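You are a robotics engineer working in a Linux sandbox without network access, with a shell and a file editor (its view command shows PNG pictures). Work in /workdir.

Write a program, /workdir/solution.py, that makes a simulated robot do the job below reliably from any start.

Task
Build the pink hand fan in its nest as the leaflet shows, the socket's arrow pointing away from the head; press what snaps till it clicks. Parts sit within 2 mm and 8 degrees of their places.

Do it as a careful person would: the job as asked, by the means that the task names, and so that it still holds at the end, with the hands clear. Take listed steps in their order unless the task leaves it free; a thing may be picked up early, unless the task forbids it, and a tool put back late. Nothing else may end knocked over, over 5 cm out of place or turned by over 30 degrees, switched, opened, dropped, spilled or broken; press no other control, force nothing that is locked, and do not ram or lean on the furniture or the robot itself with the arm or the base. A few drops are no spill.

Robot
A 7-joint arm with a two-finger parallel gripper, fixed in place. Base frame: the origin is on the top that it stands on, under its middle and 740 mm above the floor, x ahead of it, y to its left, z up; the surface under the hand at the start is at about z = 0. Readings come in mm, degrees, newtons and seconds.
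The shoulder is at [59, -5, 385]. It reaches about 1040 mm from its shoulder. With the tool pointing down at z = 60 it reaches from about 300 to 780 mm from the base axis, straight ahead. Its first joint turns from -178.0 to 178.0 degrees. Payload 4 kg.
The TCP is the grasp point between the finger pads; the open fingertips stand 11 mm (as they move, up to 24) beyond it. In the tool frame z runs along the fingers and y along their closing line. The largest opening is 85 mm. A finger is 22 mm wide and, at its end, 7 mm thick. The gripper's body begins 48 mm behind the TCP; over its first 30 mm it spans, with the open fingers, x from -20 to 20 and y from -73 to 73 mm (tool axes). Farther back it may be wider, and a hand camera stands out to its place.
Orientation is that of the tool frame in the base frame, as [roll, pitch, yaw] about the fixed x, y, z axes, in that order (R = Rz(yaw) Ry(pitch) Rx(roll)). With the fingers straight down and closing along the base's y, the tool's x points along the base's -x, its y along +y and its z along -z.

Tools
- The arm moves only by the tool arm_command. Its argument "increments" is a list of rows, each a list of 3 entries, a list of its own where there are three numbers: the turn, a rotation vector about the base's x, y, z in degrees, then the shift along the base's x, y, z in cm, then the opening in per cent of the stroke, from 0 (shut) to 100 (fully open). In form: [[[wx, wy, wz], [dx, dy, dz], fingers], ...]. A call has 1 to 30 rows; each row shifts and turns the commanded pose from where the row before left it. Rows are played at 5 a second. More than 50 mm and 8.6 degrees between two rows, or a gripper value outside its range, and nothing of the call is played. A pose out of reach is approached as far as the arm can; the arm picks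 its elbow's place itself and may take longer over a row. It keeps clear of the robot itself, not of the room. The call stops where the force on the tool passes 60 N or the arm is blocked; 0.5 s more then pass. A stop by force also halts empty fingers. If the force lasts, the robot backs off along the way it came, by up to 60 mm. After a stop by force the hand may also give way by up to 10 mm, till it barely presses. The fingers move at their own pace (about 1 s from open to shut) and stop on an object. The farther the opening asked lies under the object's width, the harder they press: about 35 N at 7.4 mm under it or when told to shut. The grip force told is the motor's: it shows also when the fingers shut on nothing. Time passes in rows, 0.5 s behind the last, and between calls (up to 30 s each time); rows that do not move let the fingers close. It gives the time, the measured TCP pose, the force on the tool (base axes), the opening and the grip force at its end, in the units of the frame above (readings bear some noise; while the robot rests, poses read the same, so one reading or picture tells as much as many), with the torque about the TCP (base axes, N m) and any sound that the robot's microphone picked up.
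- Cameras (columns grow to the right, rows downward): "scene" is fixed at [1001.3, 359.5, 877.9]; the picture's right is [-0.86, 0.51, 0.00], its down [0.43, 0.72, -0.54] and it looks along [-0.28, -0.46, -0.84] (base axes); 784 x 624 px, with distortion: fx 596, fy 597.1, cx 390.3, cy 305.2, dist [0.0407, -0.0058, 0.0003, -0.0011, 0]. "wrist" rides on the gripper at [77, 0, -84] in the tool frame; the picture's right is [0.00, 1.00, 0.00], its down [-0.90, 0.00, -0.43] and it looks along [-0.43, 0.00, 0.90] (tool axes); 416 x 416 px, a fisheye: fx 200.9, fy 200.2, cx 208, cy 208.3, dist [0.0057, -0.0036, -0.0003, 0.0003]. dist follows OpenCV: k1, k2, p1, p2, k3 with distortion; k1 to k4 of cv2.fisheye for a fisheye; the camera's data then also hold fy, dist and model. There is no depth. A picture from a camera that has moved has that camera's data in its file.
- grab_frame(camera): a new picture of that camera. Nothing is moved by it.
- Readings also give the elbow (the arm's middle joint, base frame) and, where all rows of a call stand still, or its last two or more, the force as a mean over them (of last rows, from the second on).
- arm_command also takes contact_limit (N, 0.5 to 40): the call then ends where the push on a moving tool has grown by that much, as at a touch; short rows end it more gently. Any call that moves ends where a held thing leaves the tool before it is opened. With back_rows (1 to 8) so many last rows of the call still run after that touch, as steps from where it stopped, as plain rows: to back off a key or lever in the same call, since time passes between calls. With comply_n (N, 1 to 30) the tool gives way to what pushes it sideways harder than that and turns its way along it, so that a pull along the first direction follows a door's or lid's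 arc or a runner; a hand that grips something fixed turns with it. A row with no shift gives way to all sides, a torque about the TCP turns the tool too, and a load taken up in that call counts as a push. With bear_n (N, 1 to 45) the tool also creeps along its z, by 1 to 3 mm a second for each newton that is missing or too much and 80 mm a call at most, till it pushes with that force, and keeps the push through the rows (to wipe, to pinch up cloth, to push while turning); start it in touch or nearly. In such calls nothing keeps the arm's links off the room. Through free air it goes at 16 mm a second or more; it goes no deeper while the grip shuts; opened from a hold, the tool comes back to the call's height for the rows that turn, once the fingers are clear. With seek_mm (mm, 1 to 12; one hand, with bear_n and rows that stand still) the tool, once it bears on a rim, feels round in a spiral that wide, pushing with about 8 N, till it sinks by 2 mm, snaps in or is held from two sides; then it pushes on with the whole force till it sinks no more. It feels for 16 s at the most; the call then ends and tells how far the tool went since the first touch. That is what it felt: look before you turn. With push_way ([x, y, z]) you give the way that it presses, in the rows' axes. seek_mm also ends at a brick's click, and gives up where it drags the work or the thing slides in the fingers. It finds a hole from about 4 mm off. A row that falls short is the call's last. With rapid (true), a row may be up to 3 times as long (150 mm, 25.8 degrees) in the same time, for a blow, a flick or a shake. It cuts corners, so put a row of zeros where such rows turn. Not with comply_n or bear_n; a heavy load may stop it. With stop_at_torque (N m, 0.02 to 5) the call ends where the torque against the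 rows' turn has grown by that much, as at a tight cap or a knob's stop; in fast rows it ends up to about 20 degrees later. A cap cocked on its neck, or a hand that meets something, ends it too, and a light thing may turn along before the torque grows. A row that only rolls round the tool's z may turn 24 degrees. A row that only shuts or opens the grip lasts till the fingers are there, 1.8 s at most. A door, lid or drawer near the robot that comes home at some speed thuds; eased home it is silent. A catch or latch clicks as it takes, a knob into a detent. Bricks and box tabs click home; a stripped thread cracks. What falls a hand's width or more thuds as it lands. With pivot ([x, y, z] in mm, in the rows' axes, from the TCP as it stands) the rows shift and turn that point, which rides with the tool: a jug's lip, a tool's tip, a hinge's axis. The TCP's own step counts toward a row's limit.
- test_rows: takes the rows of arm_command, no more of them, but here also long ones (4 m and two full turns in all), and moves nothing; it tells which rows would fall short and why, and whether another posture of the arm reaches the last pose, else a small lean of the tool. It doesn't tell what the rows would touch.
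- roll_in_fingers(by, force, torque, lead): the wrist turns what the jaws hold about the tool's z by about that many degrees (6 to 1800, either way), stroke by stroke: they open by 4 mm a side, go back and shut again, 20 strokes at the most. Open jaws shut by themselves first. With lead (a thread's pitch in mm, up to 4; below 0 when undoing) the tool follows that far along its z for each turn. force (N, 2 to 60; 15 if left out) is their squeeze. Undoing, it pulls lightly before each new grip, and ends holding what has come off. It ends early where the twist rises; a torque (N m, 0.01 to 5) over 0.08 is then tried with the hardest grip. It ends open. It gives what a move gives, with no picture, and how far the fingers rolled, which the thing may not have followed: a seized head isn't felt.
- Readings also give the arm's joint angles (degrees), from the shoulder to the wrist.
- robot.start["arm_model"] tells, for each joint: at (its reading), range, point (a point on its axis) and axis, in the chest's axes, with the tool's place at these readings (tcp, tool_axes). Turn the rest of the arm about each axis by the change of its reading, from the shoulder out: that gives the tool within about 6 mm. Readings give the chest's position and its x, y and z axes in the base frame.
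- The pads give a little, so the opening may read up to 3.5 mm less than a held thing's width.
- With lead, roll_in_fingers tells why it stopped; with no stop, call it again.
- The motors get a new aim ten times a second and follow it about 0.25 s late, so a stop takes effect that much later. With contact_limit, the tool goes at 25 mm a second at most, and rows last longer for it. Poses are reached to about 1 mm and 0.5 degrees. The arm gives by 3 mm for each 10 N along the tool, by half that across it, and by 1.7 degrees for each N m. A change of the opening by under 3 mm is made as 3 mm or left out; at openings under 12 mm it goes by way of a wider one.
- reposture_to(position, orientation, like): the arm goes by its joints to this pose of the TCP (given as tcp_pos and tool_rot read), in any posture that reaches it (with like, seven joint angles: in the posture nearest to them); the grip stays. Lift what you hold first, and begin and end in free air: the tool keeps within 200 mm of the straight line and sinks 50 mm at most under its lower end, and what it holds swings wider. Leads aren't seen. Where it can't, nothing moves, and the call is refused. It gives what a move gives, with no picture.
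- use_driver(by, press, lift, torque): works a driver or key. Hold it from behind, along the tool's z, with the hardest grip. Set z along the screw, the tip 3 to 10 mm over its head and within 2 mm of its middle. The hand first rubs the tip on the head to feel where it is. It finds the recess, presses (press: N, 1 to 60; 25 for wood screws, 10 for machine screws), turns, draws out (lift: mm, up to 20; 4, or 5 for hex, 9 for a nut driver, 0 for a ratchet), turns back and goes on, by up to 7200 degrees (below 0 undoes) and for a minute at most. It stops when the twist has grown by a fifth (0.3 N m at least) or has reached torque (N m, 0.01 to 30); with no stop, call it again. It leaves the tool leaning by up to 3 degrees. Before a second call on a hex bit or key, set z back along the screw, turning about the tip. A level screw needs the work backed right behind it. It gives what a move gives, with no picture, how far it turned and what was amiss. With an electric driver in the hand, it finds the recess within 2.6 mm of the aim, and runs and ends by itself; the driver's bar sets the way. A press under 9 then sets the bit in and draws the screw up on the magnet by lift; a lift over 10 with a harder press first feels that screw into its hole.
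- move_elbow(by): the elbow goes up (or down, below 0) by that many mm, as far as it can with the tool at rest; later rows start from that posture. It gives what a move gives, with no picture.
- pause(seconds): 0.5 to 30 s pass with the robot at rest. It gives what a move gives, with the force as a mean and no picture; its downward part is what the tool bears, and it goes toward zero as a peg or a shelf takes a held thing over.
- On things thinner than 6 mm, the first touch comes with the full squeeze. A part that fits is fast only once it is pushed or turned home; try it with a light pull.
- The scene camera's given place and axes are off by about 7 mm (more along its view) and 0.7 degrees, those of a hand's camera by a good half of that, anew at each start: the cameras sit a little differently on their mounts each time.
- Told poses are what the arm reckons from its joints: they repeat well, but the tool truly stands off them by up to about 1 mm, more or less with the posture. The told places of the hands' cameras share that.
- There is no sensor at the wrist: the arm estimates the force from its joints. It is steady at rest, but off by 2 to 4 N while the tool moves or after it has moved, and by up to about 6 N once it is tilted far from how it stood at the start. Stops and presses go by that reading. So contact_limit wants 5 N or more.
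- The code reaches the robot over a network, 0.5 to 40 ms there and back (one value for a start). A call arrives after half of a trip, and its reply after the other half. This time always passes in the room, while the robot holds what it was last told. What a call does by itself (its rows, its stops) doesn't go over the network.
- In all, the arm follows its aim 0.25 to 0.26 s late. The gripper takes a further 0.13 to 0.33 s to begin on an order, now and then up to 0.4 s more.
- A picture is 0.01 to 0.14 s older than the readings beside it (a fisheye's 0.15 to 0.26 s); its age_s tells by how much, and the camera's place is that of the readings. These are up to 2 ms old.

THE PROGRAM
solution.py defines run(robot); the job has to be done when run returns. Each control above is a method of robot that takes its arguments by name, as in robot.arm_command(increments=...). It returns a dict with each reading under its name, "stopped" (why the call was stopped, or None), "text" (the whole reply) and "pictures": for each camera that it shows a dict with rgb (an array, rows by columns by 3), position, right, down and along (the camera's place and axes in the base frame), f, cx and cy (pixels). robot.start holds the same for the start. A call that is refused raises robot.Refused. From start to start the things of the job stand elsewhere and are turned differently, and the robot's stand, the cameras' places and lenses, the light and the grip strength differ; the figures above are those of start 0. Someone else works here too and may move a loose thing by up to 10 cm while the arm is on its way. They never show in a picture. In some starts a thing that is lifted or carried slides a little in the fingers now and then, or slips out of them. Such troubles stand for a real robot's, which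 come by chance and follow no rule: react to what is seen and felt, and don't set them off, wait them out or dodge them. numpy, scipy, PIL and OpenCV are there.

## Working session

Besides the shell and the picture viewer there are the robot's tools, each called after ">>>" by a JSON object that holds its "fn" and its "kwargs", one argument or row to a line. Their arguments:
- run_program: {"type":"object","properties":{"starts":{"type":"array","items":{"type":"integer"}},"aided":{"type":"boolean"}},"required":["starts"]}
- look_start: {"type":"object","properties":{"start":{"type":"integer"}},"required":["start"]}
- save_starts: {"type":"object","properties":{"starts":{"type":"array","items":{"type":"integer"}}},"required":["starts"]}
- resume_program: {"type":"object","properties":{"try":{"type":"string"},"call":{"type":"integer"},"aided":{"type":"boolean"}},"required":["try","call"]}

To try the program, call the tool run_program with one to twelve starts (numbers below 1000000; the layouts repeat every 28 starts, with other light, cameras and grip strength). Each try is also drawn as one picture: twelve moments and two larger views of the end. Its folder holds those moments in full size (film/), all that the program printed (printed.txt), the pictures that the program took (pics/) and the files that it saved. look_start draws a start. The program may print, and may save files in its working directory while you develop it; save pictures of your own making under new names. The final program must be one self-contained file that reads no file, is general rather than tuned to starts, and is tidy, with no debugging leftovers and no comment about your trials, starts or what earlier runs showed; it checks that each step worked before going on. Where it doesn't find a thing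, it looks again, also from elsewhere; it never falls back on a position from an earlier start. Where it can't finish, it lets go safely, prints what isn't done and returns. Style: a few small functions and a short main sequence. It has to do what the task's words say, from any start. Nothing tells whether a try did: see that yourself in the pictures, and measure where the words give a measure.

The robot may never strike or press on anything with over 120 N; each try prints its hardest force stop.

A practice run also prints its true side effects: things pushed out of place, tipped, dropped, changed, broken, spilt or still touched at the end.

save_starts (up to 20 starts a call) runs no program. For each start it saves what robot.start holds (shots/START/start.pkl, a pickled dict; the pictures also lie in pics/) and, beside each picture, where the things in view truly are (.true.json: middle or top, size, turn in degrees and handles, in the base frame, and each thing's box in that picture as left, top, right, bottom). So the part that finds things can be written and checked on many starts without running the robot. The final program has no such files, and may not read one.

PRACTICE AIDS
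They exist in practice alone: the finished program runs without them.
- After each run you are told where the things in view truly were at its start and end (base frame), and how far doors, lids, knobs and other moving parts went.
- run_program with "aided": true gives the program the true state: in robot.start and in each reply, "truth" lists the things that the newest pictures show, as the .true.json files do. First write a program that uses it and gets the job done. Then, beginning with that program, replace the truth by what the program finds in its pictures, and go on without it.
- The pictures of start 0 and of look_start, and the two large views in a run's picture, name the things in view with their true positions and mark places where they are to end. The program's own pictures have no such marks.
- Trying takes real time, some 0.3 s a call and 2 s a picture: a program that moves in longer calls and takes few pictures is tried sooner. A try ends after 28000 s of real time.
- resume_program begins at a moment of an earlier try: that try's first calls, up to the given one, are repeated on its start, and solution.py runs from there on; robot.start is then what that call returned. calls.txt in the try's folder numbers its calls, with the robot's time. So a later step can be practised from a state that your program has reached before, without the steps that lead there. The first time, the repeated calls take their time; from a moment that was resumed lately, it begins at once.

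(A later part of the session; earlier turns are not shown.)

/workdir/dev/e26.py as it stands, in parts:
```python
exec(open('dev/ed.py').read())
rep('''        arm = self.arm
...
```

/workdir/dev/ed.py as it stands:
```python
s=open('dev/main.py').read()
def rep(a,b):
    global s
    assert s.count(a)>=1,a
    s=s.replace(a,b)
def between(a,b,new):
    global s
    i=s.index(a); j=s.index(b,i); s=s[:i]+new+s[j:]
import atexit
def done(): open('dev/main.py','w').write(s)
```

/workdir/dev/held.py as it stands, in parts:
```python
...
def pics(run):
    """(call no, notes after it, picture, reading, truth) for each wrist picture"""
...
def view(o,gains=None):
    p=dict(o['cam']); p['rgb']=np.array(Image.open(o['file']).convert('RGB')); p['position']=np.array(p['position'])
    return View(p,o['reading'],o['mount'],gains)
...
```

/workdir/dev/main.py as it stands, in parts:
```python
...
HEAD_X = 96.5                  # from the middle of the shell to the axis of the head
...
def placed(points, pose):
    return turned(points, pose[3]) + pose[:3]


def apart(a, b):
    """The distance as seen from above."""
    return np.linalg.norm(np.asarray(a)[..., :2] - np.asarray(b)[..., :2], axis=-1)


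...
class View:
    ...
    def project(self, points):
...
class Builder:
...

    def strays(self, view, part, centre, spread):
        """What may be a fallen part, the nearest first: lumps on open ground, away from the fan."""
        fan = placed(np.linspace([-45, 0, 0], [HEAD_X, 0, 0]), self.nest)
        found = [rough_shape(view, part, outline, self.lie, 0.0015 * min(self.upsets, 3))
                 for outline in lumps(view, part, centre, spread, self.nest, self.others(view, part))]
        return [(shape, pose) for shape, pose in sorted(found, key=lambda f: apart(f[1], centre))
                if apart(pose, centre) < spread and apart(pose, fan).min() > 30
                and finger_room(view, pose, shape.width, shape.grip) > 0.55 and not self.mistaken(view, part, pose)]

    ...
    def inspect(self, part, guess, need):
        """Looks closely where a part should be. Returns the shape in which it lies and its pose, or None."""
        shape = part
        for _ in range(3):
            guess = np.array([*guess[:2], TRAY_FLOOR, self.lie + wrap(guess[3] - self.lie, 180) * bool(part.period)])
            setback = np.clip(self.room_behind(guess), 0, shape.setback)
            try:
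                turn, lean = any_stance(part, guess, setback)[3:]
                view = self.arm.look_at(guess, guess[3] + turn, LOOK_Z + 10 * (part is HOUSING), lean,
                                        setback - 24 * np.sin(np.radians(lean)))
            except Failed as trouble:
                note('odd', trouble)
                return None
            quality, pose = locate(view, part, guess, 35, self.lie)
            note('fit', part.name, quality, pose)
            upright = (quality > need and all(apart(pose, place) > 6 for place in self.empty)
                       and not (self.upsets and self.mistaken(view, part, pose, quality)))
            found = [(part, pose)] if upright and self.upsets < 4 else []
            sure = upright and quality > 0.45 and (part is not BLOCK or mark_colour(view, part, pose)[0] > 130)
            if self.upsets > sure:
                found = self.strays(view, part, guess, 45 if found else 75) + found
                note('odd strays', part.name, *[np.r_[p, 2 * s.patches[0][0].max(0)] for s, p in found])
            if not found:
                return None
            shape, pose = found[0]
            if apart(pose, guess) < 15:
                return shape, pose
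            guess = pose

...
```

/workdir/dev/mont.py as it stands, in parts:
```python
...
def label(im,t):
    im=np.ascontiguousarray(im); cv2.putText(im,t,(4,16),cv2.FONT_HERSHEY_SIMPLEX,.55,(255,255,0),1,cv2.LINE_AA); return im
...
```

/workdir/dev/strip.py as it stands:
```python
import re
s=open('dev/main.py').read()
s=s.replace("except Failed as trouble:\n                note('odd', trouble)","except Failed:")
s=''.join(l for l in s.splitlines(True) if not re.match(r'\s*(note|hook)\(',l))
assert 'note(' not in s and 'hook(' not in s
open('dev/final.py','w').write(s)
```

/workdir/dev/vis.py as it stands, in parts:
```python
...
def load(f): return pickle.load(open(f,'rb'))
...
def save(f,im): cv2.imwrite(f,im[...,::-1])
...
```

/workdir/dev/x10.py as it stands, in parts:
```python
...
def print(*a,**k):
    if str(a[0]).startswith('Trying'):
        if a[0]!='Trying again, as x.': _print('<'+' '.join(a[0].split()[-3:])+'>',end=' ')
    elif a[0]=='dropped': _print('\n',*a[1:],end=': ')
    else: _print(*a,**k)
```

```bash
cd /workdir && cat > dev/e27.py <<'E'
exec(open('dev/ed.py').read())
rep('''    def strays(self, view, part, centre, spread):
        """What may be a fallen part, the nearest first: lumps on open ground, away from the fan."""
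        fan = placed(np.linspace([-45, 0, 0], [HEAD_X, 0, 0]), self.nest)
''','''    def off_fan(self, pose):
        return apart(pose, placed(np.linspace([-45, 0, 0], [HEAD_X, 0, 0]), self.nest)).min() > 30

    def strays(self, view, part, centre, spread):
        """What may be a fallen part, the nearest first: lumps on open ground, away from the fan."""
''')
rep("< spread and apart(pose, fan).min() > 30","< spread and self.off_fan(pose)")
rep("upright = (quality > need and all(","upright = (quality > need and self.off_fan(pose) and all(")
done()
E
python3 dev/e27.py && python3 dev/strip.py && awk 'length>120' dev/final.py; grep -nE ' +$' dev/final.py; python3 -m pyflakes dev/final.py 2>&1 | head; cat dev/main.py dev/dbg.py > solution.py; python3 -c "exec(open('solution.py').read())"; wc -l dev/final.py
```

```text
python3.13: No module named pyflakes
1063 dev/final.py
```

>>> {"fn": "run_program", "kwargs": {
  "starts": [133,135,136,137,138,139,140,141,142,143,144,145]
}}

```text
start 133: the program ran to its end; ended at 446 s after 229 calls; force stops 0; side effects: none; picture: runs/054_start133/film.png
truly, at the start (base frame, mm): ribbed handle shell middle [683.0, -271.0, 11.0], turned 91.0 degrees; charging socket block middle [685.0, -381.0, 14.0], turned 91.0 degrees; fan battery cell middle [560.0, -12.0, 9.0], turned 72.0 degrees; switch board middle [614.0, -228.0, 10.0], turned 91.0 degrees; head housing middle [676.0, 192.0, 31.0], turned 99.0 degrees; small motor middle [676.0, 288.0, 19.0], turned 99.0 degrees; front grille middle [550.0, 160.0, 8.0], turned 99.0 degrees; cell clip middle [616.0, -298.0, 11.0], turned 91.0 degrees; button cap middle [617.0, -368.0, 10.0], turned 91.0 degrees; loose impeller middle [614.0, 265.0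, 12.0], turned 99.0 degrees; display cap middle [613.0, 172.0, 8.0], turned 99.0 degrees; front ring middle [533.0, 249.0, 9.0], turned 99.0 degrees; handle cover middle [551.0, -299.0, 13.0], turned 91.0 degrees; hand fan leaflet middle [368.0, -164.0, 133.0], turned 85.0 degrees; handle parts tray middle [619.0, -297.0, 7.0], turned 91.0 degrees
truly, at the end (base frame, mm): ribbed handle shell middle [665.0, -63.0, 32.0], turned 90.0 degrees; head housing middle [665.0, 23.0, 35.0], turned 90.0 degrees; front grille middle [666.0, 33.0, 62.0], turned 90.0 degrees; button cap middle [665.0, -29.0, 47.0], turned 90.0 degrees; loose impeller middle [665.0, 33.0, 49.0], turned 91.0 degrees; display cap middle [666.0, 33.0, 66.0], turned 91.0 degrees; front ring middle [665.0, 33.0, 63.0], turned 92.0 degrees; handle cover middle [665.0, -63.0, 42.0], turned 90.0 degrees; handle parts tray middle [619.0, -297.0, 7.0], turned 91.0 degrees; hand fan leaflet middle [368.0, -164.0, 133.0], turned 85.0 degrees; head parts tray middle [607.0, 215.0, 7.0], turned 99.0 degrees
Trying again, as the battery cell could not be gripped.
The fan is built.

start 135: the program ran to its end; ended at 456 s after 229 calls; force stops 0; side effects: none; picture: runs/054_start135/film.png
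truly, at the start (base frame, mm): ribbed handle shell middle [685.0, -216.0, 11.0], turned 87.0 degrees; charging socket block middle [679.0, -326.0, 14.0], turned 87.0 degrees; fan battery cell middle [522.0, 30.0, 9.0], turned 93.0 degrees; switch board middle [619.0, -168.0, 10.0], turned 87.0 degrees; head housing middle [761.0, 255.0, 31.0], turned 83.0 degrees; small motor middle [788.0, 347.0, 19.0], turned 83.0 degrees; front grille middle [630.0, 260.0, 8.0], turned 83.0 degrees; cell clip middle [616.0, -238.0, 11.0], turned 87.0 degrees; button cap middle [612.0, -308.0, 10.0], turned 87.0 degrees; loose impeller middle [722.0, 343.0, 12.0], turned 83.0 degrees; display cap middle [695.0, 253.0, 8.0], turned 83.0 degrees; front ring middle [639.0, 349.0, 9.0], turned 83.0 degrees; handle cover middle [551.0, -234.0, 13.0], turned 87.0 degrees; handle parts tray middle [619.0, -238.0, 7.0], turned 87.0 degrees; hand fan leaflet middle [373.0, 83.0, 133.0], turned 87.0 degrees
truly, at the end (base frame, mm): ribbed handle shell middle [665.0, -13.0, 32.0], turned 90.0 degrees; head housing middle [665.0, 74.0, 35.0], turned 91.0 degrees; front grille middle [664.0, 82.0, 62.0], turned 91.0 degrees; button cap middle [666.0, 21.0, 47.0], turned 90.0 degrees; loose impeller middle [665.0, 83.0, 49.0], turned 90.0 degrees; display cap middle [664.0, 82.0, 65.0], turned 90.0 degrees; front ring middle [665.0, 83.0, 63.0], turned 91.0 degrees; handle cover middle [665.0, -13.0, 42.0], turned 90.0 degrees; handle parts tray middle [619.0, -238.0, 7.0], turned 87.0 degrees; hand fan leaflet middle [373.0, 83.0, 133.0], turned 87.0 degrees; head parts tray middle [701.0, 296.0, 7.0], turned 83.0 degrees
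The fan is built.

start 136: the program ran to its end; ended at 510 s after 249 calls; force stops 0; side effects: none; picture: runs/054_start136/film.png
truly, at the start (base frame, mm): ribbed handle shell middle [679.0, -269.0, 11.0], turned 89.0 degrees; charging socket block middle [678.0, -379.0, 14.0], turned 89.0 degrees; fan battery cell middle [467.0, -100.0, 9.0], turned 89.0 degrees; switch board middle [612.0, -224.0, 10.0], turned 89.0 degrees; head housing middle [712.0, 227.0, 31.0], turned 90.0 degrees; small motor middle [727.0, 321.0, 19.0], turned 90.0 degrees; front grille middle [582.0, 215.0, 8.0], turned 90.0 degrees; cell clip middle [611.0, -294.0, 11.0], turned 89.0 degrees; button cap middle [610.0, -364.0, 10.0], turned 89.0 degrees; loose impeller middle [662.0, 309.0, 12.0], turned 90.0 degrees; display cap middle [647.0, 217.0, 8.0], turned 90.0 degrees; front ring middle [579.0, 305.0, 9.0], turned 90.0 degrees; handle cover middle [546.0, -293.0, 13.0], turned 89.0 degrees; hand fan leaflet middle [303.0, -99.0, 133.0], turned 98.0 degrees
truly, at the end (base frame, mm): ribbed handle shell middle [616.0, -63.0, 32.0], turned 90.0 degrees; head housing middle [615.0, 24.0, 35.0], turned 90.0 degrees; front grille middle [615.0, 33.0, 62.0], turned 101.0 degrees; button cap middle [615.0, -29.0, 47.0], turned 91.0 degrees; loose impeller middle [615.0, 33.0, 49.0], turned 100.0 degrees; display cap middle [615.0, 33.0, 65.0], turned 101.0 degrees; front ring middle [615.0, 33.0, 63.0], turned 101.0 degrees; handle cover middle [616.0, -63.0, 42.0], turned 90.0 degrees; handle parts tray middle [614.0, -294.0, 7.0], turned 89.0 degrees; hand fan leaflet middle [303.0, -99.0, 133.0], turned 98.0 degrees; head parts tray middle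 [647.0, 260.0, 7.0], turned 90.0 degrees
Trying again, as the handle shell could not be gripped.
Trying again, as the head housing stuck above its seat.
The fan is built.

start 137: the program ran to its end; ended at 408 s after 213 calls; force stops 0; side effects: none; picture: runs/054_start137/film.png
truly, at the start (base frame, mm): ribbed handle shell middle [676.0, -368.0, 11.0], turned 87.0 degrees; charging socket block middle [671.0, -478.0, 14.0], turned 87.0 degrees; fan battery cell middle [512.0, -193.0, 12.0], turned 90.0 degrees; switch board middle [611.0, -320.0, 10.0], turned 87.0 degrees; head housing middle [628.0, 110.0, 31.0], turned 85.0 degrees; small motor middle [651.0, 203.0, 19.0], turned 85.0 degrees; front grille middle [497.0, 109.0, 8.0], turned 85.0 degrees; cell clip middle [607.0, -390.0, 11.0], turned 87.0 degrees; button cap middle [604.0, -459.0, 10.0], turned 87.0 degrees; loose impeller middle [585.0, 196.0, 12.0], turned 85.0 degrees; display cap middle [562.0, 105.0, 8.0], turned 85.0 degrees; front ring middle [502.0, 199.0, 9.0], turned 85.0 degrees; handle cover middle [542.0, -386.0, 13.0], turned 87.0 degrees; head parts tray middle [566.0, 148.0, 7.0], turned 85.0 degrees; boxed wrist strap middle [284.0, 196.0, 14.0], turned 90.0 degrees; boxed wrist strap middle [286.0, 247.0, 14.0], turned 89.0 degrees
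truly, at the end (base frame, mm): ribbed handle shell middle [615.0, -163.0, 32.0], turned 90.0 degrees; head housing middle [615.0, -77.0, 35.0], turned 90.0 degrees; front grille middle [616.0, -68.0, 62.0], turned 90.0 degrees; button cap middle [615.0, -129.0, 47.0], turned 91.0 degrees; loose impeller middle [615.0, -67.0, 49.0], turned 90.0 degrees; display cap middle [616.0, -68.0, 65.0], turned 90.0 degrees; front ring middle [615.0, -68.0, 63.0], turned 90.0 degrees; handle cover middle [615.0, -163.0, 42.0], turned 90.0 degrees; handle parts tray middle [610.0, -390.0, 7.0], turned 87.0 degrees; hand fan leaflet middle [308.0, -206.0, 133.0], turned 83.0 degrees; head parts tray middle [566.0, 148.0, 7.0], turned 85.0 degrees
The fan is built.

start 138: the program ran to its end; ended at 580 s after 294 calls; force stops 0; side effects: none; picture: runs/054_start138/film.png
truly, at the start (base frame, mm): ribbed handle shell middle [680.0, -323.0, 11.0], turned 90.0 degrees; charging socket block middle [680.0, -433.0, 14.0], turned 90.0 degrees; fan battery cell middle [516.0, -154.0, 9.0], turned 99.0 degrees; switch board middle [612.0, -278.0, 10.0], turned 90.0 degrees; head housing middle [758.0, 152.0, 31.0], turned 100.0 degrees; small motor middle [756.0, 248.0, 19.0], turned 100.0 degrees; front grille middle [632.0, 116.0, 8.0], turned 100.0 degrees; cell clip middle [612.0, -348.0, 11.0], turned 90.0 degrees; button cap middle [612.0, -418.0, 10.0], turned 90.0 degrees; loose impeller middle [694.0, 223.0, 12.0], turned 100.0 degrees; display cap middle [696.0, 130.0, 8.0], turned 100.0 degrees; front ring middle [613.0, 204.0, 9.0], turned 100.0 degrees; handle cover middle [547.0, -348.0, 13.0], turned 90.0 degrees; head parts tray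 middle [688.0, 172.0, 7.0], turned 100.0 degrees; boxed wrist strap middle [334.0, 246.0, 14.0], turned 90.0 degrees; boxed wrist strap middle [336.0, 297.0, 14.0], turned 89.0 degrees
truly, at the end (base frame, mm): ribbed handle shell middle [665.0, -112.0, 32.0], turned 90.0 degrees; head housing middle [665.0, -26.0, 35.0], turned 89.0 degrees; front grille middle [666.0, -17.0, 62.0], turned -168.0 degrees; button cap middle [665.0, -78.0, 47.0], turned 90.0 degrees; loose impeller middle [665.0, -17.0, 49.0], turned 89.0 degrees; display cap middle [666.0, -17.0, 65.0], turned 99.0 degrees; front ring middle [665.0, -17.0, 63.0], turned 99.0 degrees; handle cover middle [665.0, -112.0, 42.0], turned 90.0 degrees; handle parts tray middle [615.0, -348.0, 7.0], turned 90.0 degrees; hand fan leaflet middle [358.0, -151.0, 133.0], turned 83.0 degrees; head parts tray middle [688.0, 172.0, 7.0], turned 100.0 degrees
Trying again, as the handle shell could not be gripped.
Trying again, as the front grille was lost on its way.
Trying again, as the front grille was not in its place.
Trying again, as the front grille was lost on its way.
Trying again, as the front grille could not be gripped.
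The fan is built.

start 139: the program ran to its end; ended at 381 s after 201 calls; force stops 0; side effects: none; picture: runs/054_start139/film.png
truly, at the start (base frame, mm): ribbed handle shell middle [615.0, -319.0, 11.0], turned 88.0 degrees; charging socket block middle [611.0, -429.0, 14.0], turned 88.0 degrees; fan battery cell middle [512.0, -143.0, 12.0], turned 90.0 degrees; switch board middle [549.0, -272.0, 10.0], turned 88.0 degrees; head housing middle [711.0, 204.0, 31.0], turned 113.0 degrees; small motor middle [688.0, 297.0, 19.0], turned 113.0 degrees; front grille middle [596.0, 143.0, 8.0], turned 113.0 degrees; cell clip middle [546.0, -342.0, 11.0], turned 88.0 degrees; button cap middle [544.0, -412.0, 10.0], turned 88.0 degrees; loose impeller middle [633.0, 260.0, 12.0], turned 113.0 degrees; display cap middle [655.0, 170.0, 8.0], turned 113.0 degrees; front ring middle [558.0, 224.0, 9.0], turned 113.0 degrees; handle cover middle [481.0, -340.0, 13.0], turned 88.0 degrees; boxed wrist strap middle [284.0, 246.0, 14.0], turned 90.0 degrees; hand fan leaflet middle [315.0, -32.0, 133.0], turned 90.0 degrees; head parts tray middle [638.0, 209.0, 7.0], turned 113.0 degrees
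truly, at the end (base frame, mm): ribbed handle shell middle [615.0, -113.0, 32.0], turned 90.0 degrees; head housing middle [615.0, -26.0, 35.0], turned 90.0 degrees; front grille middle [616.0, -18.0, 62.0], turned 90.0 degrees; button cap middle [616.0, -79.0, 47.0], turned 89.0 degrees; loose impeller middle [615.0, -17.0, 49.0], turned 90.0 degrees; display cap middle [616.0, -18.0, 65.0], turned 90.0 degrees; front ring middle [615.0, -17.0, 63.0], turned 89.0 degrees; handle cover middle [615.0, -113.0, 42.0], turned 90.0 degrees; handle parts tray middle [549.0, -342.0, 7.0], turned 88.0 degrees; hand fan leaflet middle [315.0, -32.0, 133.0], turned 90.0 degrees; head parts tray middle [638.0, 209.0, 7.0], turned 113.0 degrees
The fan is built.

start 140: the program ran to its end; ended at 447 s after 224 calls; force stops 0; side effects: none; picture: runs/054_start140/film.png
truly, at the start (base frame, mm): ribbed handle shell middle [688.0, -318.0, 11.0], turned 93.0 degrees; charging socket block middle [693.0, -428.0, 14.0], turned 93.0 degrees; fan battery cell middle [514.0, -111.0, 9.0], turned 78.0 degrees; switch board middle [618.0, -276.0, 10.0], turned 93.0 degrees; head housing middle [778.0, 171.0, 31.0], turned 94.0 degrees; small motor middle [787.0, 266.0, 19.0], turned 94.0 degrees; front grille middle [649.0, 149.0, 8.0], turned 94.0 degrees; cell clip middle [621.0, -346.0, 11.0], turned 93.0 degrees; button cap middle [624.0, -416.0, 10.0], turned 93.0 degrees; loose impeller middle [723.0, 249.0, 12.0], turned 94.0 degrees; display cap middle [714.0, 156.0, 8.0], turned 94.0 degrees; front ring middle [640.0, 239.0, 9.0], turned 94.0 degrees; handle cover middle [556.0, -349.0, 13.0], turned 93.0 degrees; hand fan leaflet middle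 [341.0, -136.0, 133.0], turned 90.0 degrees; handle parts tray middle [624.0, -346.0, 7.0], turned 93.0 degrees
truly, at the end (base frame, mm): ribbed handle shell middle [665.0, -113.0, 32.0], turned 90.0 degrees; head housing middle [665.0, -27.0, 35.0], turned 90.0 degrees; front grille middle [666.0, -17.0, 62.0], turned 90.0 degrees; button cap middle [665.0, -79.0, 47.0], turned 90.0 degrees; loose impeller middle [664.0, -17.0, 49.0], turned 90.0 degrees; display cap middle [666.0, -17.0, 65.0], turned 90.0 degrees; front ring middle [665.0, -17.0, 63.0], turned 90.0 degrees; handle cover middle [665.0, -113.0, 42.0], turned 90.0 degrees; handle parts tray middle [624.0, -346.0, 7.0], turned 93.0 degrees; hand fan leaflet middle [341.0, -136.0, 133.0], turned 90.0 degrees; head parts tray middle [711.0, 199.0, 7.0], turned 94.0 degrees
The fan is built.

start 141: the program ran to its end; ended at 459 s after 226 calls; force stops 0; side effects: none; picture: runs/054_start141/film.png
truly, at the start (base frame, mm): ribbed handle shell middle [638.0, -277.0, 11.0], turned 88.0 degrees; charging socket block middle [635.0, -387.0, 14.0], turned 88.0 degrees; fan battery cell middle [457.0, -39.0, 9.0], turned 95.0 degrees; switch board middle [572.0, -230.0, 10.0], turned 88.0 degrees; head housing middle [665.0, 207.0, 31.0], turned 66.0 degrees; small motor middle [717.0, 287.0, 19.0], turned 66.0 degrees; front grille middle [541.0, 248.0, 8.0], turned 66.0 degrees; cell clip middle [570.0, -300.0, 11.0], turned 88.0 degrees; button cap middle [568.0, -370.0, 10.0], turned 88.0 degrees; loose impeller middle [652.0, 302.0, 12.0], turned 66.0 degrees; display cap middle [602.0, 223.0, 8.0], turned 66.0 degrees; front ring middle [575.0, 331.0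, 9.0], turned 66.0 degrees; handle cover middle [505.0, -298.0, 13.0], turned 88.0 degrees; hand fan leaflet middle [302.0, -122.0, 133.0], turned 84.0 degrees; handle parts tray middle [573.0, -300.0, 7.0], turned 88.0 degrees; head parts tray middle [619.0, 263.0, 7.0], turned 66.0 degrees
truly, at the end (base frame, mm): ribbed handle shell middle [616.0, -63.0, 32.0], turned 90.0 degrees; head housing middle [615.0, 23.0, 35.0], turned 90.0 degrees; front grille middle [616.0, 32.0, 62.0], turned 90.0 degrees; button cap middle [616.0, -29.0, 47.0], turned 89.0 degrees; loose impeller middle [615.0, 33.0, 49.0], turned 90.0 degrees; display cap middle [616.0, 32.0, 66.0], turned 90.0 degrees; front ring middle [615.0, 33.0, 63.0], turned 90.0 degrees; handle cover middle [616.0, -63.0, 42.0], turned 90.0 degrees; handle parts tray middle [573.0, -300.0, 7.0], turned 88.0 degrees; hand fan leaflet middle [302.0, -122.0, 133.0], turned 84.0 degrees; head parts tray middle [619.0, 263.0, 7.0], turned 66.0 degrees
The fan is built.

start 142: the program ran to its end; ended at 398 s after 197 calls; force stops 0; side effects: none; picture: runs/054_start142/film.png
truly, at the start (base frame, mm): ribbed handle shell middle [700.0, -272.0, 11.0], turned 89.0 degrees; charging socket block middle [697.0, -382.0, 14.0], turned 89.0 degrees; fan battery cell middle [459.0, -76.0, 9.0], turned 76.0 degrees; switch board middle [633.0, -226.0, 10.0], turned 89.0 degrees; head housing middle [695.0, 241.0, 31.0], turned 102.0 degrees; small motor middle [691.0, 337.0, 19.0], turned 102.0 degrees; front grille middle [570.0, 203.0, 8.0], turned 102.0 degrees; cell clip middle [631.0, -296.0, 11.0], turned 89.0 degrees; button cap middle [630.0, -366.0, 10.0], turned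 89.0 degrees; loose impeller middle [629.0, 311.0, 12.0], turned 102.0 degrees; display cap middle [633.0, 218.0, 8.0], turned 102.0 degrees; front ring middle [549.0, 290.0, 9.0], turned 102.0 degrees; handle cover middle [566.0, -294.0, 13.0], turned 89.0 degrees; boxed wrist strap middle [284.0, 296.0, 14.0], turned 90.0 degrees; boxed wrist strap middle [286.0, 347.0, 14.0], turned 89.0 degrees; boxed wrist strap middle [286.0, 399.0, 14.0], turned 88.0 degrees
truly, at the end (base frame, mm): ribbed handle shell middle [615.0, -63.0, 32.0], turned 90.0 degrees; charging socket block middle [616.0, -116.0, 37.0], turned 90.0 degrees; fan battery cell middle [616.0, -76.0, 36.0], turned 90.0 degrees; switch board middle [615.0, -28.0, 40.0], turned 91.0 degrees; head housing middle [620.0, 28.0, 39.0], turned 129.0 degrees; front grille middle [613.0, 37.0, 66.0], turned 129.0 degrees; cell clip middle [615.0, -76.0, 40.0], turned 90.0 degrees; button cap middle [615.0, -28.0, 47.0], turned 91.0 degrees; loose impeller middle [613.0, 37.0, 51.0], turned 120.0 degrees; display cap middle [634.0, 218.0, 8.0], turned 102.0 degrees; front ring middle [549.0, 290.0, 9.0], turned 102.0 degrees; handle cover middle [566.0, -294.0, 13.0], turned 89.0 degrees; head parts tray middle [625.0, 260.0, 7.0], turned 102.0 degrees; hand fan leaflet middle [304.0, -78.0, 133.0], turned 85.0 degrees; handle parts tray middle [634.0, -296.0, 7.0], turned 89.0 degrees
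Trying again, as the front grille was lost on its way.
Trying again, as the front grille was lost on its way.
Not done, as the front grille was not found. Still to fit: front grille, display cap, front ring, handle cover

start 143: the program ran to its end; ended at 447 s after 225 calls; force stops 0; side effects: none; picture: runs/054_start143/film.png
truly, at the start (base frame, mm): ribbed handle shell middle [733.0, -323.0, 11.0], turned 86.0 degrees; charging socket block middle [726.0, -433.0, 14.0], turned 86.0 degrees; fan battery cell middle [569.0, -42.0, 9.0], turned 110.0 degrees; switch board middle [669.0, -273.0, 10.0], turned 86.0 degrees; head housing middle [713.0, 172.0, 31.0], turned 116.0 degrees; small motor middle [685.0, 263.0, 19.0], turned 116.0 degrees; front grille middle [602.0, 103.0, 8.0], turned 116.0 degrees; cell clip middle [664.0, -343.0, 11.0], turned 86.0 degrees; button cap middle [659.0, -413.0, 10.0], turned 86.0 degrees; loose impeller middle [632.0, 223.0, 12.0], turned 116.0 degrees; display cap middle [659.0, 134.0, 8.0], turned 116.0 degrees; front ring middle [560.0, 183.0, 9.0], turned 116.0 degrees; handle cover middle [599.0, -339.0, 13.0], turned 86.0 degrees; hand fan leaflet middle [421.0, -213.0, 133.0], turned 89.0 degrees; handle parts tray middle [667.0, -343.0, 7.0], turned 86.0 degrees
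truly, at the end (base frame, mm): ribbed handle shell middle [716.0, -113.0, 32.0], turned 90.0 degrees; head housing middle [715.0, -26.0, 35.0], turned 90.0 degrees; front grille middle [714.0, -17.0, 62.0], turned 89.0 degrees; button cap middle [715.0, -79.0, 47.0], turned 90.0 degrees; loose impeller middle [715.0, -17.0, 49.0], turned 89.0 degrees; display cap middle [714.0, -17.0, 65.0], turned 89.0 degrees; front ring middle [715.0, -17.0, 63.0], turned 90.0 degrees; handle cover middle [716.0, -113.0, 42.0], turned 90.0 degrees; handle parts tray middle [667.0, -343.0, 7.0], turned 86.0 degrees; hand fan leaflet middle [421.0, -213.0, 133.0], turned 89.0 degrees; head parts tray middle [641.0, 172.0, 7.0], turned 116.0 degrees
The fan is built.

start 144: the program ran to its end; ended at 521 s after 262 calls; force stops 0; side effects: none; picture: runs/054_start144/film.png
truly, at the start (base frame, mm): ribbed handle shell middle [703.0, -137.0, 11.0], turned -173.0 degrees; charging socket block middle [812.0, -123.0, 14.0], turned -173.0 degrees; fan battery cell middle [463.0, -392.0, 9.0], turned 160.0 degrees; switch board middle [667.0, -210.0, 10.0], turned -173.0 degrees; head housing middle [228.0, -192.0, 31.0], turned -156.0 degrees; small motor middle [135.0, -216.0, 19.0], turned -156.0 degrees; front grille middle [291.0, -306.0, 8.0], turned -156.0 degrees; cell clip middle [736.0, -201.0, 11.0], turned -173.0 degrees; button cap middle [806.0, -192.0, 10.0], turned -173.0 degrees; loose impeller middle [173.0, -270.0, 12.0], turned -156.0 degrees; display cap middle [263.0, -247.0, 8.0], turned -156.0 degrees; front ring middle [210.0, -345.0, 9.0], turned -156.0 degrees; handle cover middle [744.0, -266.0, 13.0], turned -173.0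 degrees; handle parts tray middle [736.0, -198.0, 7.0], turned -173.0 degrees
truly, at the end (base frame, mm): ribbed handle shell middle [513.0, -234.0, 32.0], turned -180.0 degrees; head housing middle [427.0, -234.0, 35.0], turned 180.0 degrees; front grille middle [417.0, -234.0, 62.0], turned -179.0 degrees; button cap middle [478.0, -235.0, 47.0], turned 162.0 degrees; loose impeller middle [417.0, -234.0, 49.0], turned -179.0 degrees; display cap middle [417.0, -234.0, 65.0], turned -180.0 degrees; front ring middle [417.0, -234.0, 63.0], turned -179.0 degrees; handle cover middle [513.0, -234.0, 42.0], turned -180.0 degrees; handle parts tray middle [736.0, -198.0, 7.0], turned -173.0 degrees; hand fan leaflet middle [452.0, -531.0, 133.0], turned 179.0 degrees; head parts tray middle [224.0, -264.0, 7.0], turned -156.0 degrees
Trying again, as the handle shell stuck above its seat.
Trying again, as the button cap could not be gripped.
The fan is built.

start 145: the program ran to its end; ended at 412 s after 213 calls; force stops 0; side effects: none; picture: runs/054_start145/film.png
truly, at the start (base frame, mm): ribbed handle shell middle [682.0, -316.0, 11.0], turned 89.0 degrees; charging socket block middle [681.0, -426.0, 14.0], turned 89.0 degrees; fan battery cell middle [505.0, -94.0, 9.0], turned 87.0 degrees; switch board middle [615.0, -271.0, 10.0], turned 89.0 degrees; head housing middle [672.0, 157.0, 31.0], turned 89.0 degrees; small motor middle [688.0, 251.0, 19.0], turned 89.0 degrees; front grille middle [541.0, 147.0, 8.0], turned 89.0 degrees; cell clip middle [614.0, -341.0, 11.0], turned 89.0 degrees; button cap middle [614.0, -411.0, 10.0], turned 89.0 degrees; loose impeller middle [623.0, 239.0, 12.0], turned 89.0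 degrees; display cap middle [606.0, 148.0, 8.0], turned 89.0 degrees; front ring middle [540.0, 237.0, 9.0], turned 89.0 degrees; handle cover middle [549.0, -340.0, 13.0], turned 89.0 degrees; hand fan leaflet middle [366.0, -81.0, 133.0], turned 91.0 degrees; handle parts tray middle [617.0, -341.0, 7.0], turned 89.0 degrees
truly, at the end (base frame, mm): ribbed handle shell middle [665.0, -113.0, 32.0], turned 90.0 degrees; head housing middle [665.0, -27.0, 35.0], turned 90.0 degrees; front grille middle [666.0, -18.0, 62.0], turned 90.0 degrees; button cap middle [665.0, -78.0, 47.0], turned 91.0 degrees; loose impeller middle [665.0, -17.0, 49.0], turned 89.0 degrees; display cap middle [666.0, -18.0, 65.0], turned 90.0 degrees; front ring middle [665.0, -17.0, 63.0], turned 91.0 degrees; handle cover middle [665.0, -113.0, 42.0], turned 90.0 degrees; handle parts tray middle [617.0, -341.0, 7.0], turned 89.0 degrees; hand fan leaflet middle [366.0, -81.0, 133.0], turned 91.0 degrees; head parts tray middle [607.0, 191.0, 7.0], turned 89.0 degrees
The fan is built.
```

```bash
cd /workdir && for s in 142 138; do echo == $s; grep -vE 'candidate' runs/054_start$s/log.txt | sed -n '/fit front grille/,$p' | cut -c1-130 | head -32; done; python3 - <<'E'
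import pickle
L=pickle.load(open('runs/054_start142/log.pkl','rb'))
n=[e[1] for e in L if e[0]=='note' and e[2][:2]==['grasp','front grille']][0]
for e in L:
    if e[0]=='arm_command' and n<=e[1]<=n+18:
        r=e[3]; print(e[1],len(e[2]['increments']),e[2].get('contact_limit'),r['tcp_pos'],r['tool_rot'][2],r['finger_gap'],r['ft_force'],(r['stopped'] or '')[:50])
E
```

```text
== 142
 156 fit front grille 0.80 [569.9 202.9 4.00 102.2]
 159 grasp front grille [0.06 0.07 0.15] 23.70 [-1.70 0.80 2.90]
 161 STOP stopped in row 10: the held thing left the tool; the commanded pose is now the measured one
 161 carried front grille stopped in row 10: the held thing left the tool; the commanded pose is now the measured one 0.00
 164 pressed front grille 3.23
 165 odd take out front grille 3.23
 167 free place [-0.12 -90.00 0.00] 43.18 33.10
 170 grasp front grille [-0.08 0.13 0.52] 24.00 [-1.60 0.40 2.70]
 172 STOP stopped in row 4: the held thing left the tool; the commanded pose is now the measured one
 172 carried front grille stopped in row 4: the held thing left the tool; the commanded pose is now the measured one 0.00
 174 fit front grille 0.00 [640.4 13.76 0.00 0.00]
 174 odd strays front grille
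 188 fit front grille 0.00 [594.0 53.80 0.00 0.00]
 188 odd strays front grille
 196 fit front grille 0.00 [635.9 54.22 0.00 0.00]
 196 odd strays front grille
cpu 39
== 138
 178 fit front grille 0.89 [632.6 116.1 4.00 100.5]
 181 grasp front grille [0.63 0.80 -0.05] 23.60 [1.00 -1.30 2.60]
 183 STOP stopped in row 5: the held thing left the tool; the commanded pose is now the measured one
 183 carried front grille stopped in row 5: the held thing left the tool; the commanded pose is now the measured one 0.00
 186 pressed front grille -17.77
 187 odd take out front grille -17.77
 195 fit front grille 0.00 [623.1 27.21 0.00 0.00]
 195 odd strays front grille [622.4 28.09 0.00 108.0 49.67 53.45]
 197 free place [64.00 116.0 0.00] 68.00 54.75
 200 grasp front grille [4.14 1.81 7.08] 50.00 [0.00 0.50 10.00]
 202 STOP stopped in row 4: the held thing left the tool; the commanded pose is now the measured one
 202 carried front grille stopped in row 4: the held thing left the tool; the commanded pose is now the measured one 35.60
 204 fit front grille 0.00 [600.7 10.34 0.00 0.00]
 204 odd strays front grille [589.7 32.57 0.00 210.0 56.34 55.07]
 206 fit front grille 0.29 [593.8 32.53 0.00 270.0]
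 206 odd strays front grille [588.4 31.06 0.00 202.5 52.70 52.92]
 209 grasp front grille [0.45 -0.86 0.36] 49.60 [1.10 0.60 1.20]
 211 carried front grille None 49.60
 216 fit front grille 0.63 [548.8 -43.23 0.00 270.0]
 218 odd narrow front grille [0.53 -0.07 3.25]
 220 odd grasp front grille [-0.57 0.33 3.75] 29.20
 223 fit front grille 0.63 [549.0 -43.51 0.00 270.0]
 223 odd strays front grille [548.8 -43.23 0.00 270.0 52.00 52.00] [549.0 -43.51 0.00 270.0 52.00 52.00]
 227 grasp front grille [-0.17 -0.26 -0.24] 50.00 [2.00 -1.00 3.10]
 229 carried front grille None 50.00
 235 fit front grille 0.63 [549.0 -70.30 0.00 270.0]
 237 fit front grille 0.64 [549.1 -70.11 0.00 270.0]
 240 grasp front grille [0.23 -0.19 0.05] 24.40 [1.70 -1.30 2.90]
 242 carried front grille None 24.40
 243 touch front grille [-0.56 -0.90 0.10]
 248 pressed front grille 0.53
 251 check front grille [-1.42 -0.99 0.00 0.00] 0.99
159 2 None [570.0, 203.0, 32.1] 102.3 23.7 [-1.7, 0.8, 2.9] 
160 5 None [569.5, 202.5, 97.0] 102.3 23.7 [-1.7, -0.3, 0.4] 
161 10 None [615.4, 33.3, 96.5] 89.9 0.0 [-1.4, 0.8, 2.4] stopped in row 10: the held thing left the tool; t
162 6 None [615.3, 33.6, 104.5] 90.0 15.9 [-0.5, -0.2, 1.1] 
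163 7 7 [616.0, 34.2, 93.4] 90.0 15.9 [-1.1, -1.0, 2.2] stopped in row 6: the force on the tool changed by
164 5 10 [615.9, 34.0, 93.3] 90.0 15.9 [-0.9, -0.7, 2.7] stopped in row 5: the force on the tool changed by
165 1 None [616.3, 34.5, 113.2] 90.0 15.9 [0.0, -0.5, 1.7] 
166 10 None [614.3, -128.1, 149.9] 90.0 85.2 [-0.4, 0.5, 0.8] 
168 8 None [615.1, 34.2, 98.4] 90.0 30.0 [-1.2, 0.8, 0.4] 
169 6 6 [615.2, 34.1, 88.9] 90.0 30.0 [-1.0, 0.5, 2.8] stopped in row 6: the force on the tool changed by
170 2 None [615.2, 34.1, 89.7] 90.0 24.0 [-1.6, 0.4, 2.7] 
171 2 None [615.8, 33.9, 104.1] 90.0 24.0 [-0.7, 0.2, 0.5] 
172 9 None [663.4, -18.2, 103.4] 90.0 0.0 [-0.8, -0.2, 0.6] stopped in row 4: the held thing left the tool; th
173 7 None [680.3, -93.7, 90.0] 102.2 84.9 [0.2, 0.6, 0.5] 
175 14 None [626.8, 183.1, 150.3] 90.3 84.9 [-0.3, -0.2, 0.1] 
177 12 None [614.9, -128.2, 149.9] 89.9 84.9 [-0.9, -0.2, 1.0] 
```

```bash
cd /workdir && cat > dev/t8.py <<'E'
exec(open('dev/ds.py').read())
run=sys.argv[1]; P=pics(run); nest=[l[2][1] for l in load(run+'/log.pkl') if l[0]=='note' and l[2][0]=='calibrated'][0]
ims=[]
for o in P:
    if o['n'] in map(int,sys.argv[2:]):
        v=view(o); c=v.project(placed([HEAD_X,0,55],nest)); h=60; k=3.3
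        M=np.array([[k,0,-(c[0]-h)*k],[0,k,-(c[1]-h)*k]]); ims.append(label(cv2.warpAffine(v.picture['rgb'],M,(int(2*h*k),)*2,flags=cv2.INTER_CUBIC),str(o['n'])))
save('dev/o.png',mgrid(ims,3))
E
grep -E 'check head' runs/054_start142/log.txt; grep grab runs/054_start142/calls.txt | tail -14 | awk '{printf "%s ",$1}'; python3 dev/t8.py runs/054_start142 167 174 178 180 186
```

```text
 129 check head housing [0.25 -0.60 0.00 0.00] 0.99
156 167 174 176 178 180 182 184 186 188 190 192 194 196 
```

View /workdir/dev/o.png

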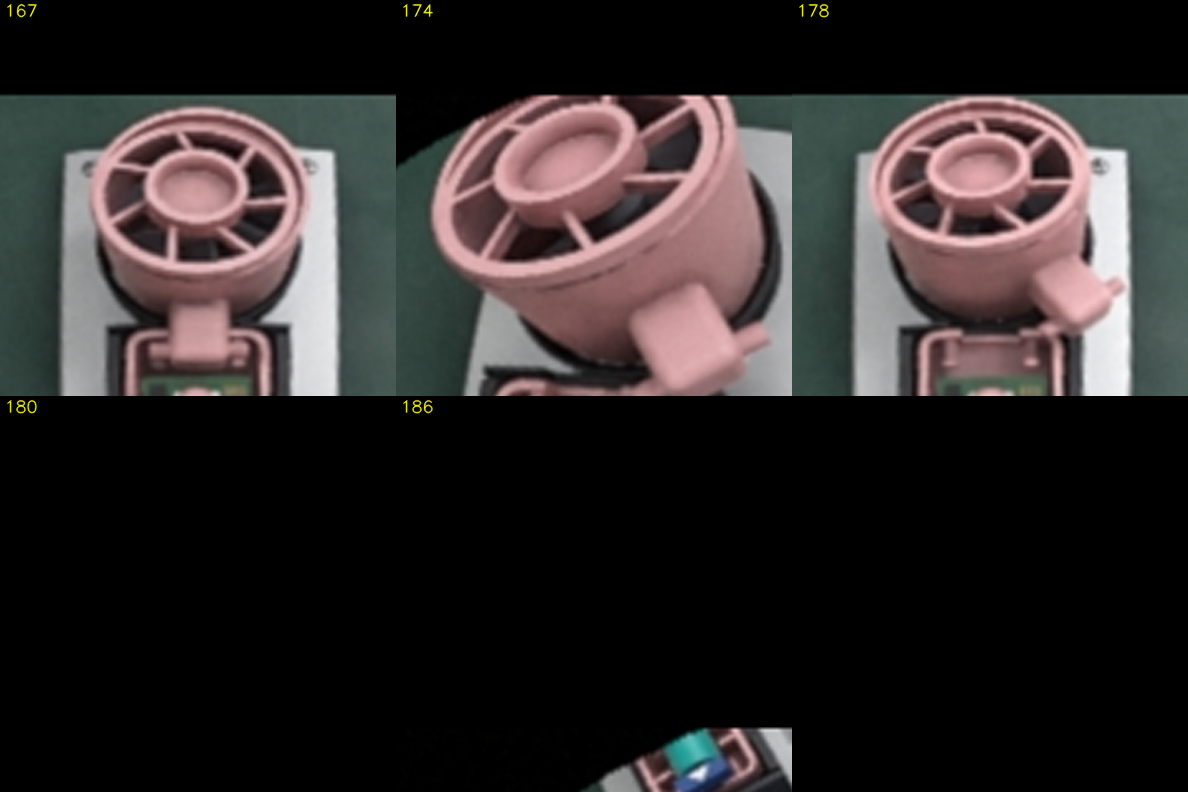

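```bash
cd /workdir && cat > dev/t9.py <<'E'
import pickle,glob,collections,sys,numpy as np
G=collections.defaultdict(list)
for f in sorted(glob.glob('runs/0[345]*/log.pkl')):
    S=open(f[:-7]+'solution.py').read()
    if '_ONLY' in S or '_SEED' in S: continue
    L=pickle.load(open(f,'rb')); g=None
    for e in L:
        if e[0]=='note' and e[2][0]=='grasp': g=e[2]
        if e[0]=='note' and e[2][0]=='carried' and g is not None and g[1]==e[2][1]:
            G[g[1]].append((round(float(g[3]),1),round(float(g[2][2]),1),float(e[2][3]),e[2][2] is not None,f[5:-8])); g=None
for k,v in G.items():
    print(k,len(v),'lost',[(a,b,r[:3]+r[9:]) for a,b,c,d,r in v if d], 'changed',sum(abs(a-c)>.25 and not d for a,b,c,d,r in v))
print(sorted(collections.Counter((a,d) for a,b,c,d,r in G['front grille']).items()))
print(sorted(collections.Counter(round(b*2)/2 for a,b,c,d,r in G['front grille']).items()))
E
python3 dev/t9.py
```

```text
handle shell 130 lost [] changed 0
socket block 205 lost [] changed 3
battery cell 122 lost [(18.0, -0.0, '03025'), (17.9, -0.1, '04346'), (17.6, -0.4, '05183')] changed 7
cell clip 130 lost [] changed 1
switch board 133 lost [] changed 5
button cap 153 lost [] changed 2
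head housing 256 lost [] changed 14
motor 239 lost [(15.6, -0.3, '03017'), (16.0, 0.1, '03117'), (16.0, -0.0, '03316')] changed 3
impeller 145 lost [] changed 1
front grille 128 lost [(23.5, -0.2, '03310'), (23.5, 0.1, '03641'), (23.8, -0.2, '03646'), (23.6, -0.1, '054138'), (50.0, 7.1, '054138'), (23.7, 0.1, '054142'), (24.0, 0.5, '054142')] changed 1
display cap 116 lost [(23.6, -0.1, '05076')] changed 3
front ring 142 lost [(43.2, -0.7, '03713'), (56.2, 0.1, '04369'), (56.4, -0.1, '05183')] changed 2
handle cover 113 lost [] changed 0
[((23.4, False), 1), ((23.5, False), 29), ((23.5, True), 2), ((23.6, False), 39), ((23.6, True), 1), ((23.7, False), 22), ((23.7, True), 1), ((23.8, False), 8), ((23.8, True), 1), ((23.9, False), 2), ((24.0, False), 2), ((24.0, True), 1), ((24.1, False), 3), ((24.3, False), 1), ((24.4, False), 3), ((24.8, False), 1), ((24.9, False), 3), ((49.6, False), 1), ((50.0, False), 1), ((50.0, True), 1), ((50.7, False), 1), ((51.1, False), 1), ((51.2, False), 1), ((57.6, False), 1), ((59.2, False), 1)]
[(-1.0, 1), (-0.5, 18), (0.0, 86), (0.5, 19), (1.0, 1), (1.5, 1), (7.0, 1), (9.5, 1)]
```

```bash
cd /workdir && python3 - <<'E'
import pickle,glob,re
for f in sorted(glob.glob('runs/0[345]*/log.pkl')):
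    S=open(f[:-7]+'solution.py').read()
    if '_ONLY' in S or '_SEED' in S: continue
    L=pickle.load(open(f,'rb')); g=None; nest=None
    for e in L:
        if e[0]=='note' and e[2][0]=='calibrated': nest=e[2][1]
        if e[0]=='note' and e[2][0]=='grasp': g=e
        if e[0]=='arm_command' and 'left the tool' in (e[3]['stopped'] or '') and g:
            print(f[5:-8],g[2][1],'call +',e[1]-g[1],re.search(r'row \d+',e[3]['stopped']).group(0),'of',len(e[2]['increments']),e[3]['tcp_pos'])
E
```

```text
030_start17 motor call + 1 row 5 of 5 [627.3, -130.2, 111.0]
030_start25 battery cell call + 2 row 8 of 8 [615.5, -176.0, 83.3]
031_start15 front ring call + 9 row 1 of 1 [664.4, -17.2, 108.5]
031_start17 motor call + 1 row 4 of 5 [626.7, -129.9, 91.8]
032_start17 motor call + 39 row 2 of 2 [659.1, -123.6, 38.6]
033_start10 front grille call + 1 row 4 of 5 [555.1, 238.7, 79.6]
033_start16 motor call + 2 row 15 of 17 [744.8, -14.4, 84.8]
034_start9 motor call + 10 row 2 of 2 [385.7, 619.0, 43.2]
036_start41 front grille call + 2 row 7 of 12 [640.0, 136.7, 97.0]
036_start46 front grille call + 2 row 6 of 13 [624.8, 41.5, 96.1]
042_start60 head housing call + 11 row 1 of 1 [417.0, -234.8, 96.7]
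043_start46 battery cell call + 2 row 4 of 8 [633.0, -152.7, 79.6]
043_start65 front ring call + 9 row 1 of 1 [412.1, 458.2, 97.6]
043_start69 front ring call + 2 row 5 of 15 [623.9, 265.8, 102.2]
050_start76 display cap call + 1 row 5 of 5 [692.9, 256.8, 99.3]
051_start83 battery cell call + 1 row 4 of 4 [511.2, -142.7, 80.0]
051_start83 front ring call + 2 row 8 of 13 [598.7, 49.7, 102.0]
054_start138 front grille call + 2 row 5 of 9 [658.4, 11.6, 96.1]
054_start138 front grille call + 2 row 4 of 8 [571.7, -24.7, 98.0]
054_start142 front grille call + 2 row 10 of 10 [615.4, 33.3, 96.5]
054_start142 front grille call + 2 row 4 of 9 [663.4, -18.2, 103.4]
```

```bash
cd /workdir && cat dev/x10.py dev/x9.py; grep -n "def settle" -A36 dev/main.py | head -40 >/dev/null
```

```text
_carry=Builder.carry; _DONE=set(); _RNG=[]
def _truth(b,part):
    NAMES={SHELL:'ribbed handle shell',BLOCK:'charging socket block',CELL:'fan battery cell',CLIP:'cell clip',BOARD:'switch board',BUTTON:'button cap',HOUSING:'head housing',MOTOR:'small motor',IMPELLER:'loose impeller',GRILLE:'front grille',CAP:'display cap',RING:'front ring',COVER:'handle cover'}
    for l in b.robot.log[::-1]:
        if l[0]!='note':
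            t=l[3].get('truth') or []; t=t['things'] if isinstance(t,dict) else t
            for x in t:
                if x['name']==NAMES[part]: return x
def carry(b,part,hold,place):
    """lets go of each listed part once, on the first half of its way, from a tilted moving hand"""
    if not _RNG: _RNG.append(np.random.default_rng(int(abs(b.robot.start['tcp_pos'][0])*10)+_SEED))
    rng=_RNG[0]; arm=b.arm
    if part in _PARTS and part not in _DONE:
        _DONE.add(part)
        hand=hand_for(place,hold); top=b.clearance(part,arm.tip,hand)+hold[2]
        arm.move(raised(arm.pose,12),raised(arm.pose,to=top+10),step=15)
        a=arm.pose.copy(); f=rng.uniform(0.0,0.8)
        p=a.copy(); p[:2]+=f*(hand[:2]-a[:2]); p[4]=rng.choice([-1,1])*rng.uniform(4,22)
        if not reachable(p): p[4]*=-1
        p=within_reach(p); q=p.copy(); q[:2]+=0.15*(hand[:2]-a[:2]); q[2]+=5; q=within_reach(q)
        arm.move(p); arm.move(part.width+5,rest=0) if 0 else None
        arm.move(part.width+6,q,step=12,rest=4); arm.move(raised(np.r_[q[:4],0],10)); arm.gap=0
        t=_truth(b,part); print('dropped',part.name,t and (np.round(turned(np.array(t['centre'])-b.nest[:3],-b.nest[3])).tolist(),t['tilt']))
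        b.hint=np.array([*arm.tip,arm.pose[3]-hold[3]])
        raise Lost('x')
    return _carry(b,part,hold,place)
Builder.carry=carry
_find=Builder.find
def find(b,part):
    shape,pose=_find(b,part)
    if b.upsets:
        t=_truth(b,part); note('case',part.name,shape is part,t['tilt'],pose,t['centre'])
        print(f"{'U' if shape is part else 'L'}{t['tilt']}"+('!' if apart(pose,t['centre'])>12 else ''),end=' ')
    return shape,pose
Builder.find=find
_print=print
def print(*a,**k):
    if str(a[0]).startswith('Trying'):
        if a[0]!='Trying again, as x.': _print('<'+' '.join(a[0].split()[-3:])+'>',end=' ')
    elif a[0]=='dropped': _print('\n',*a[1:],end=': ')
    else: _print(*a,**k)

def _run(robot):
    b=Builder(robot)
    try:
        b.calibrate(b.find_nest()); b.take_stock()
        for part in _ONLY: b.fit(part)
        print('The fan is built.')
    except (Failed,robot.Refused) as e: print('Not done',e)
    b.withdraw()
```

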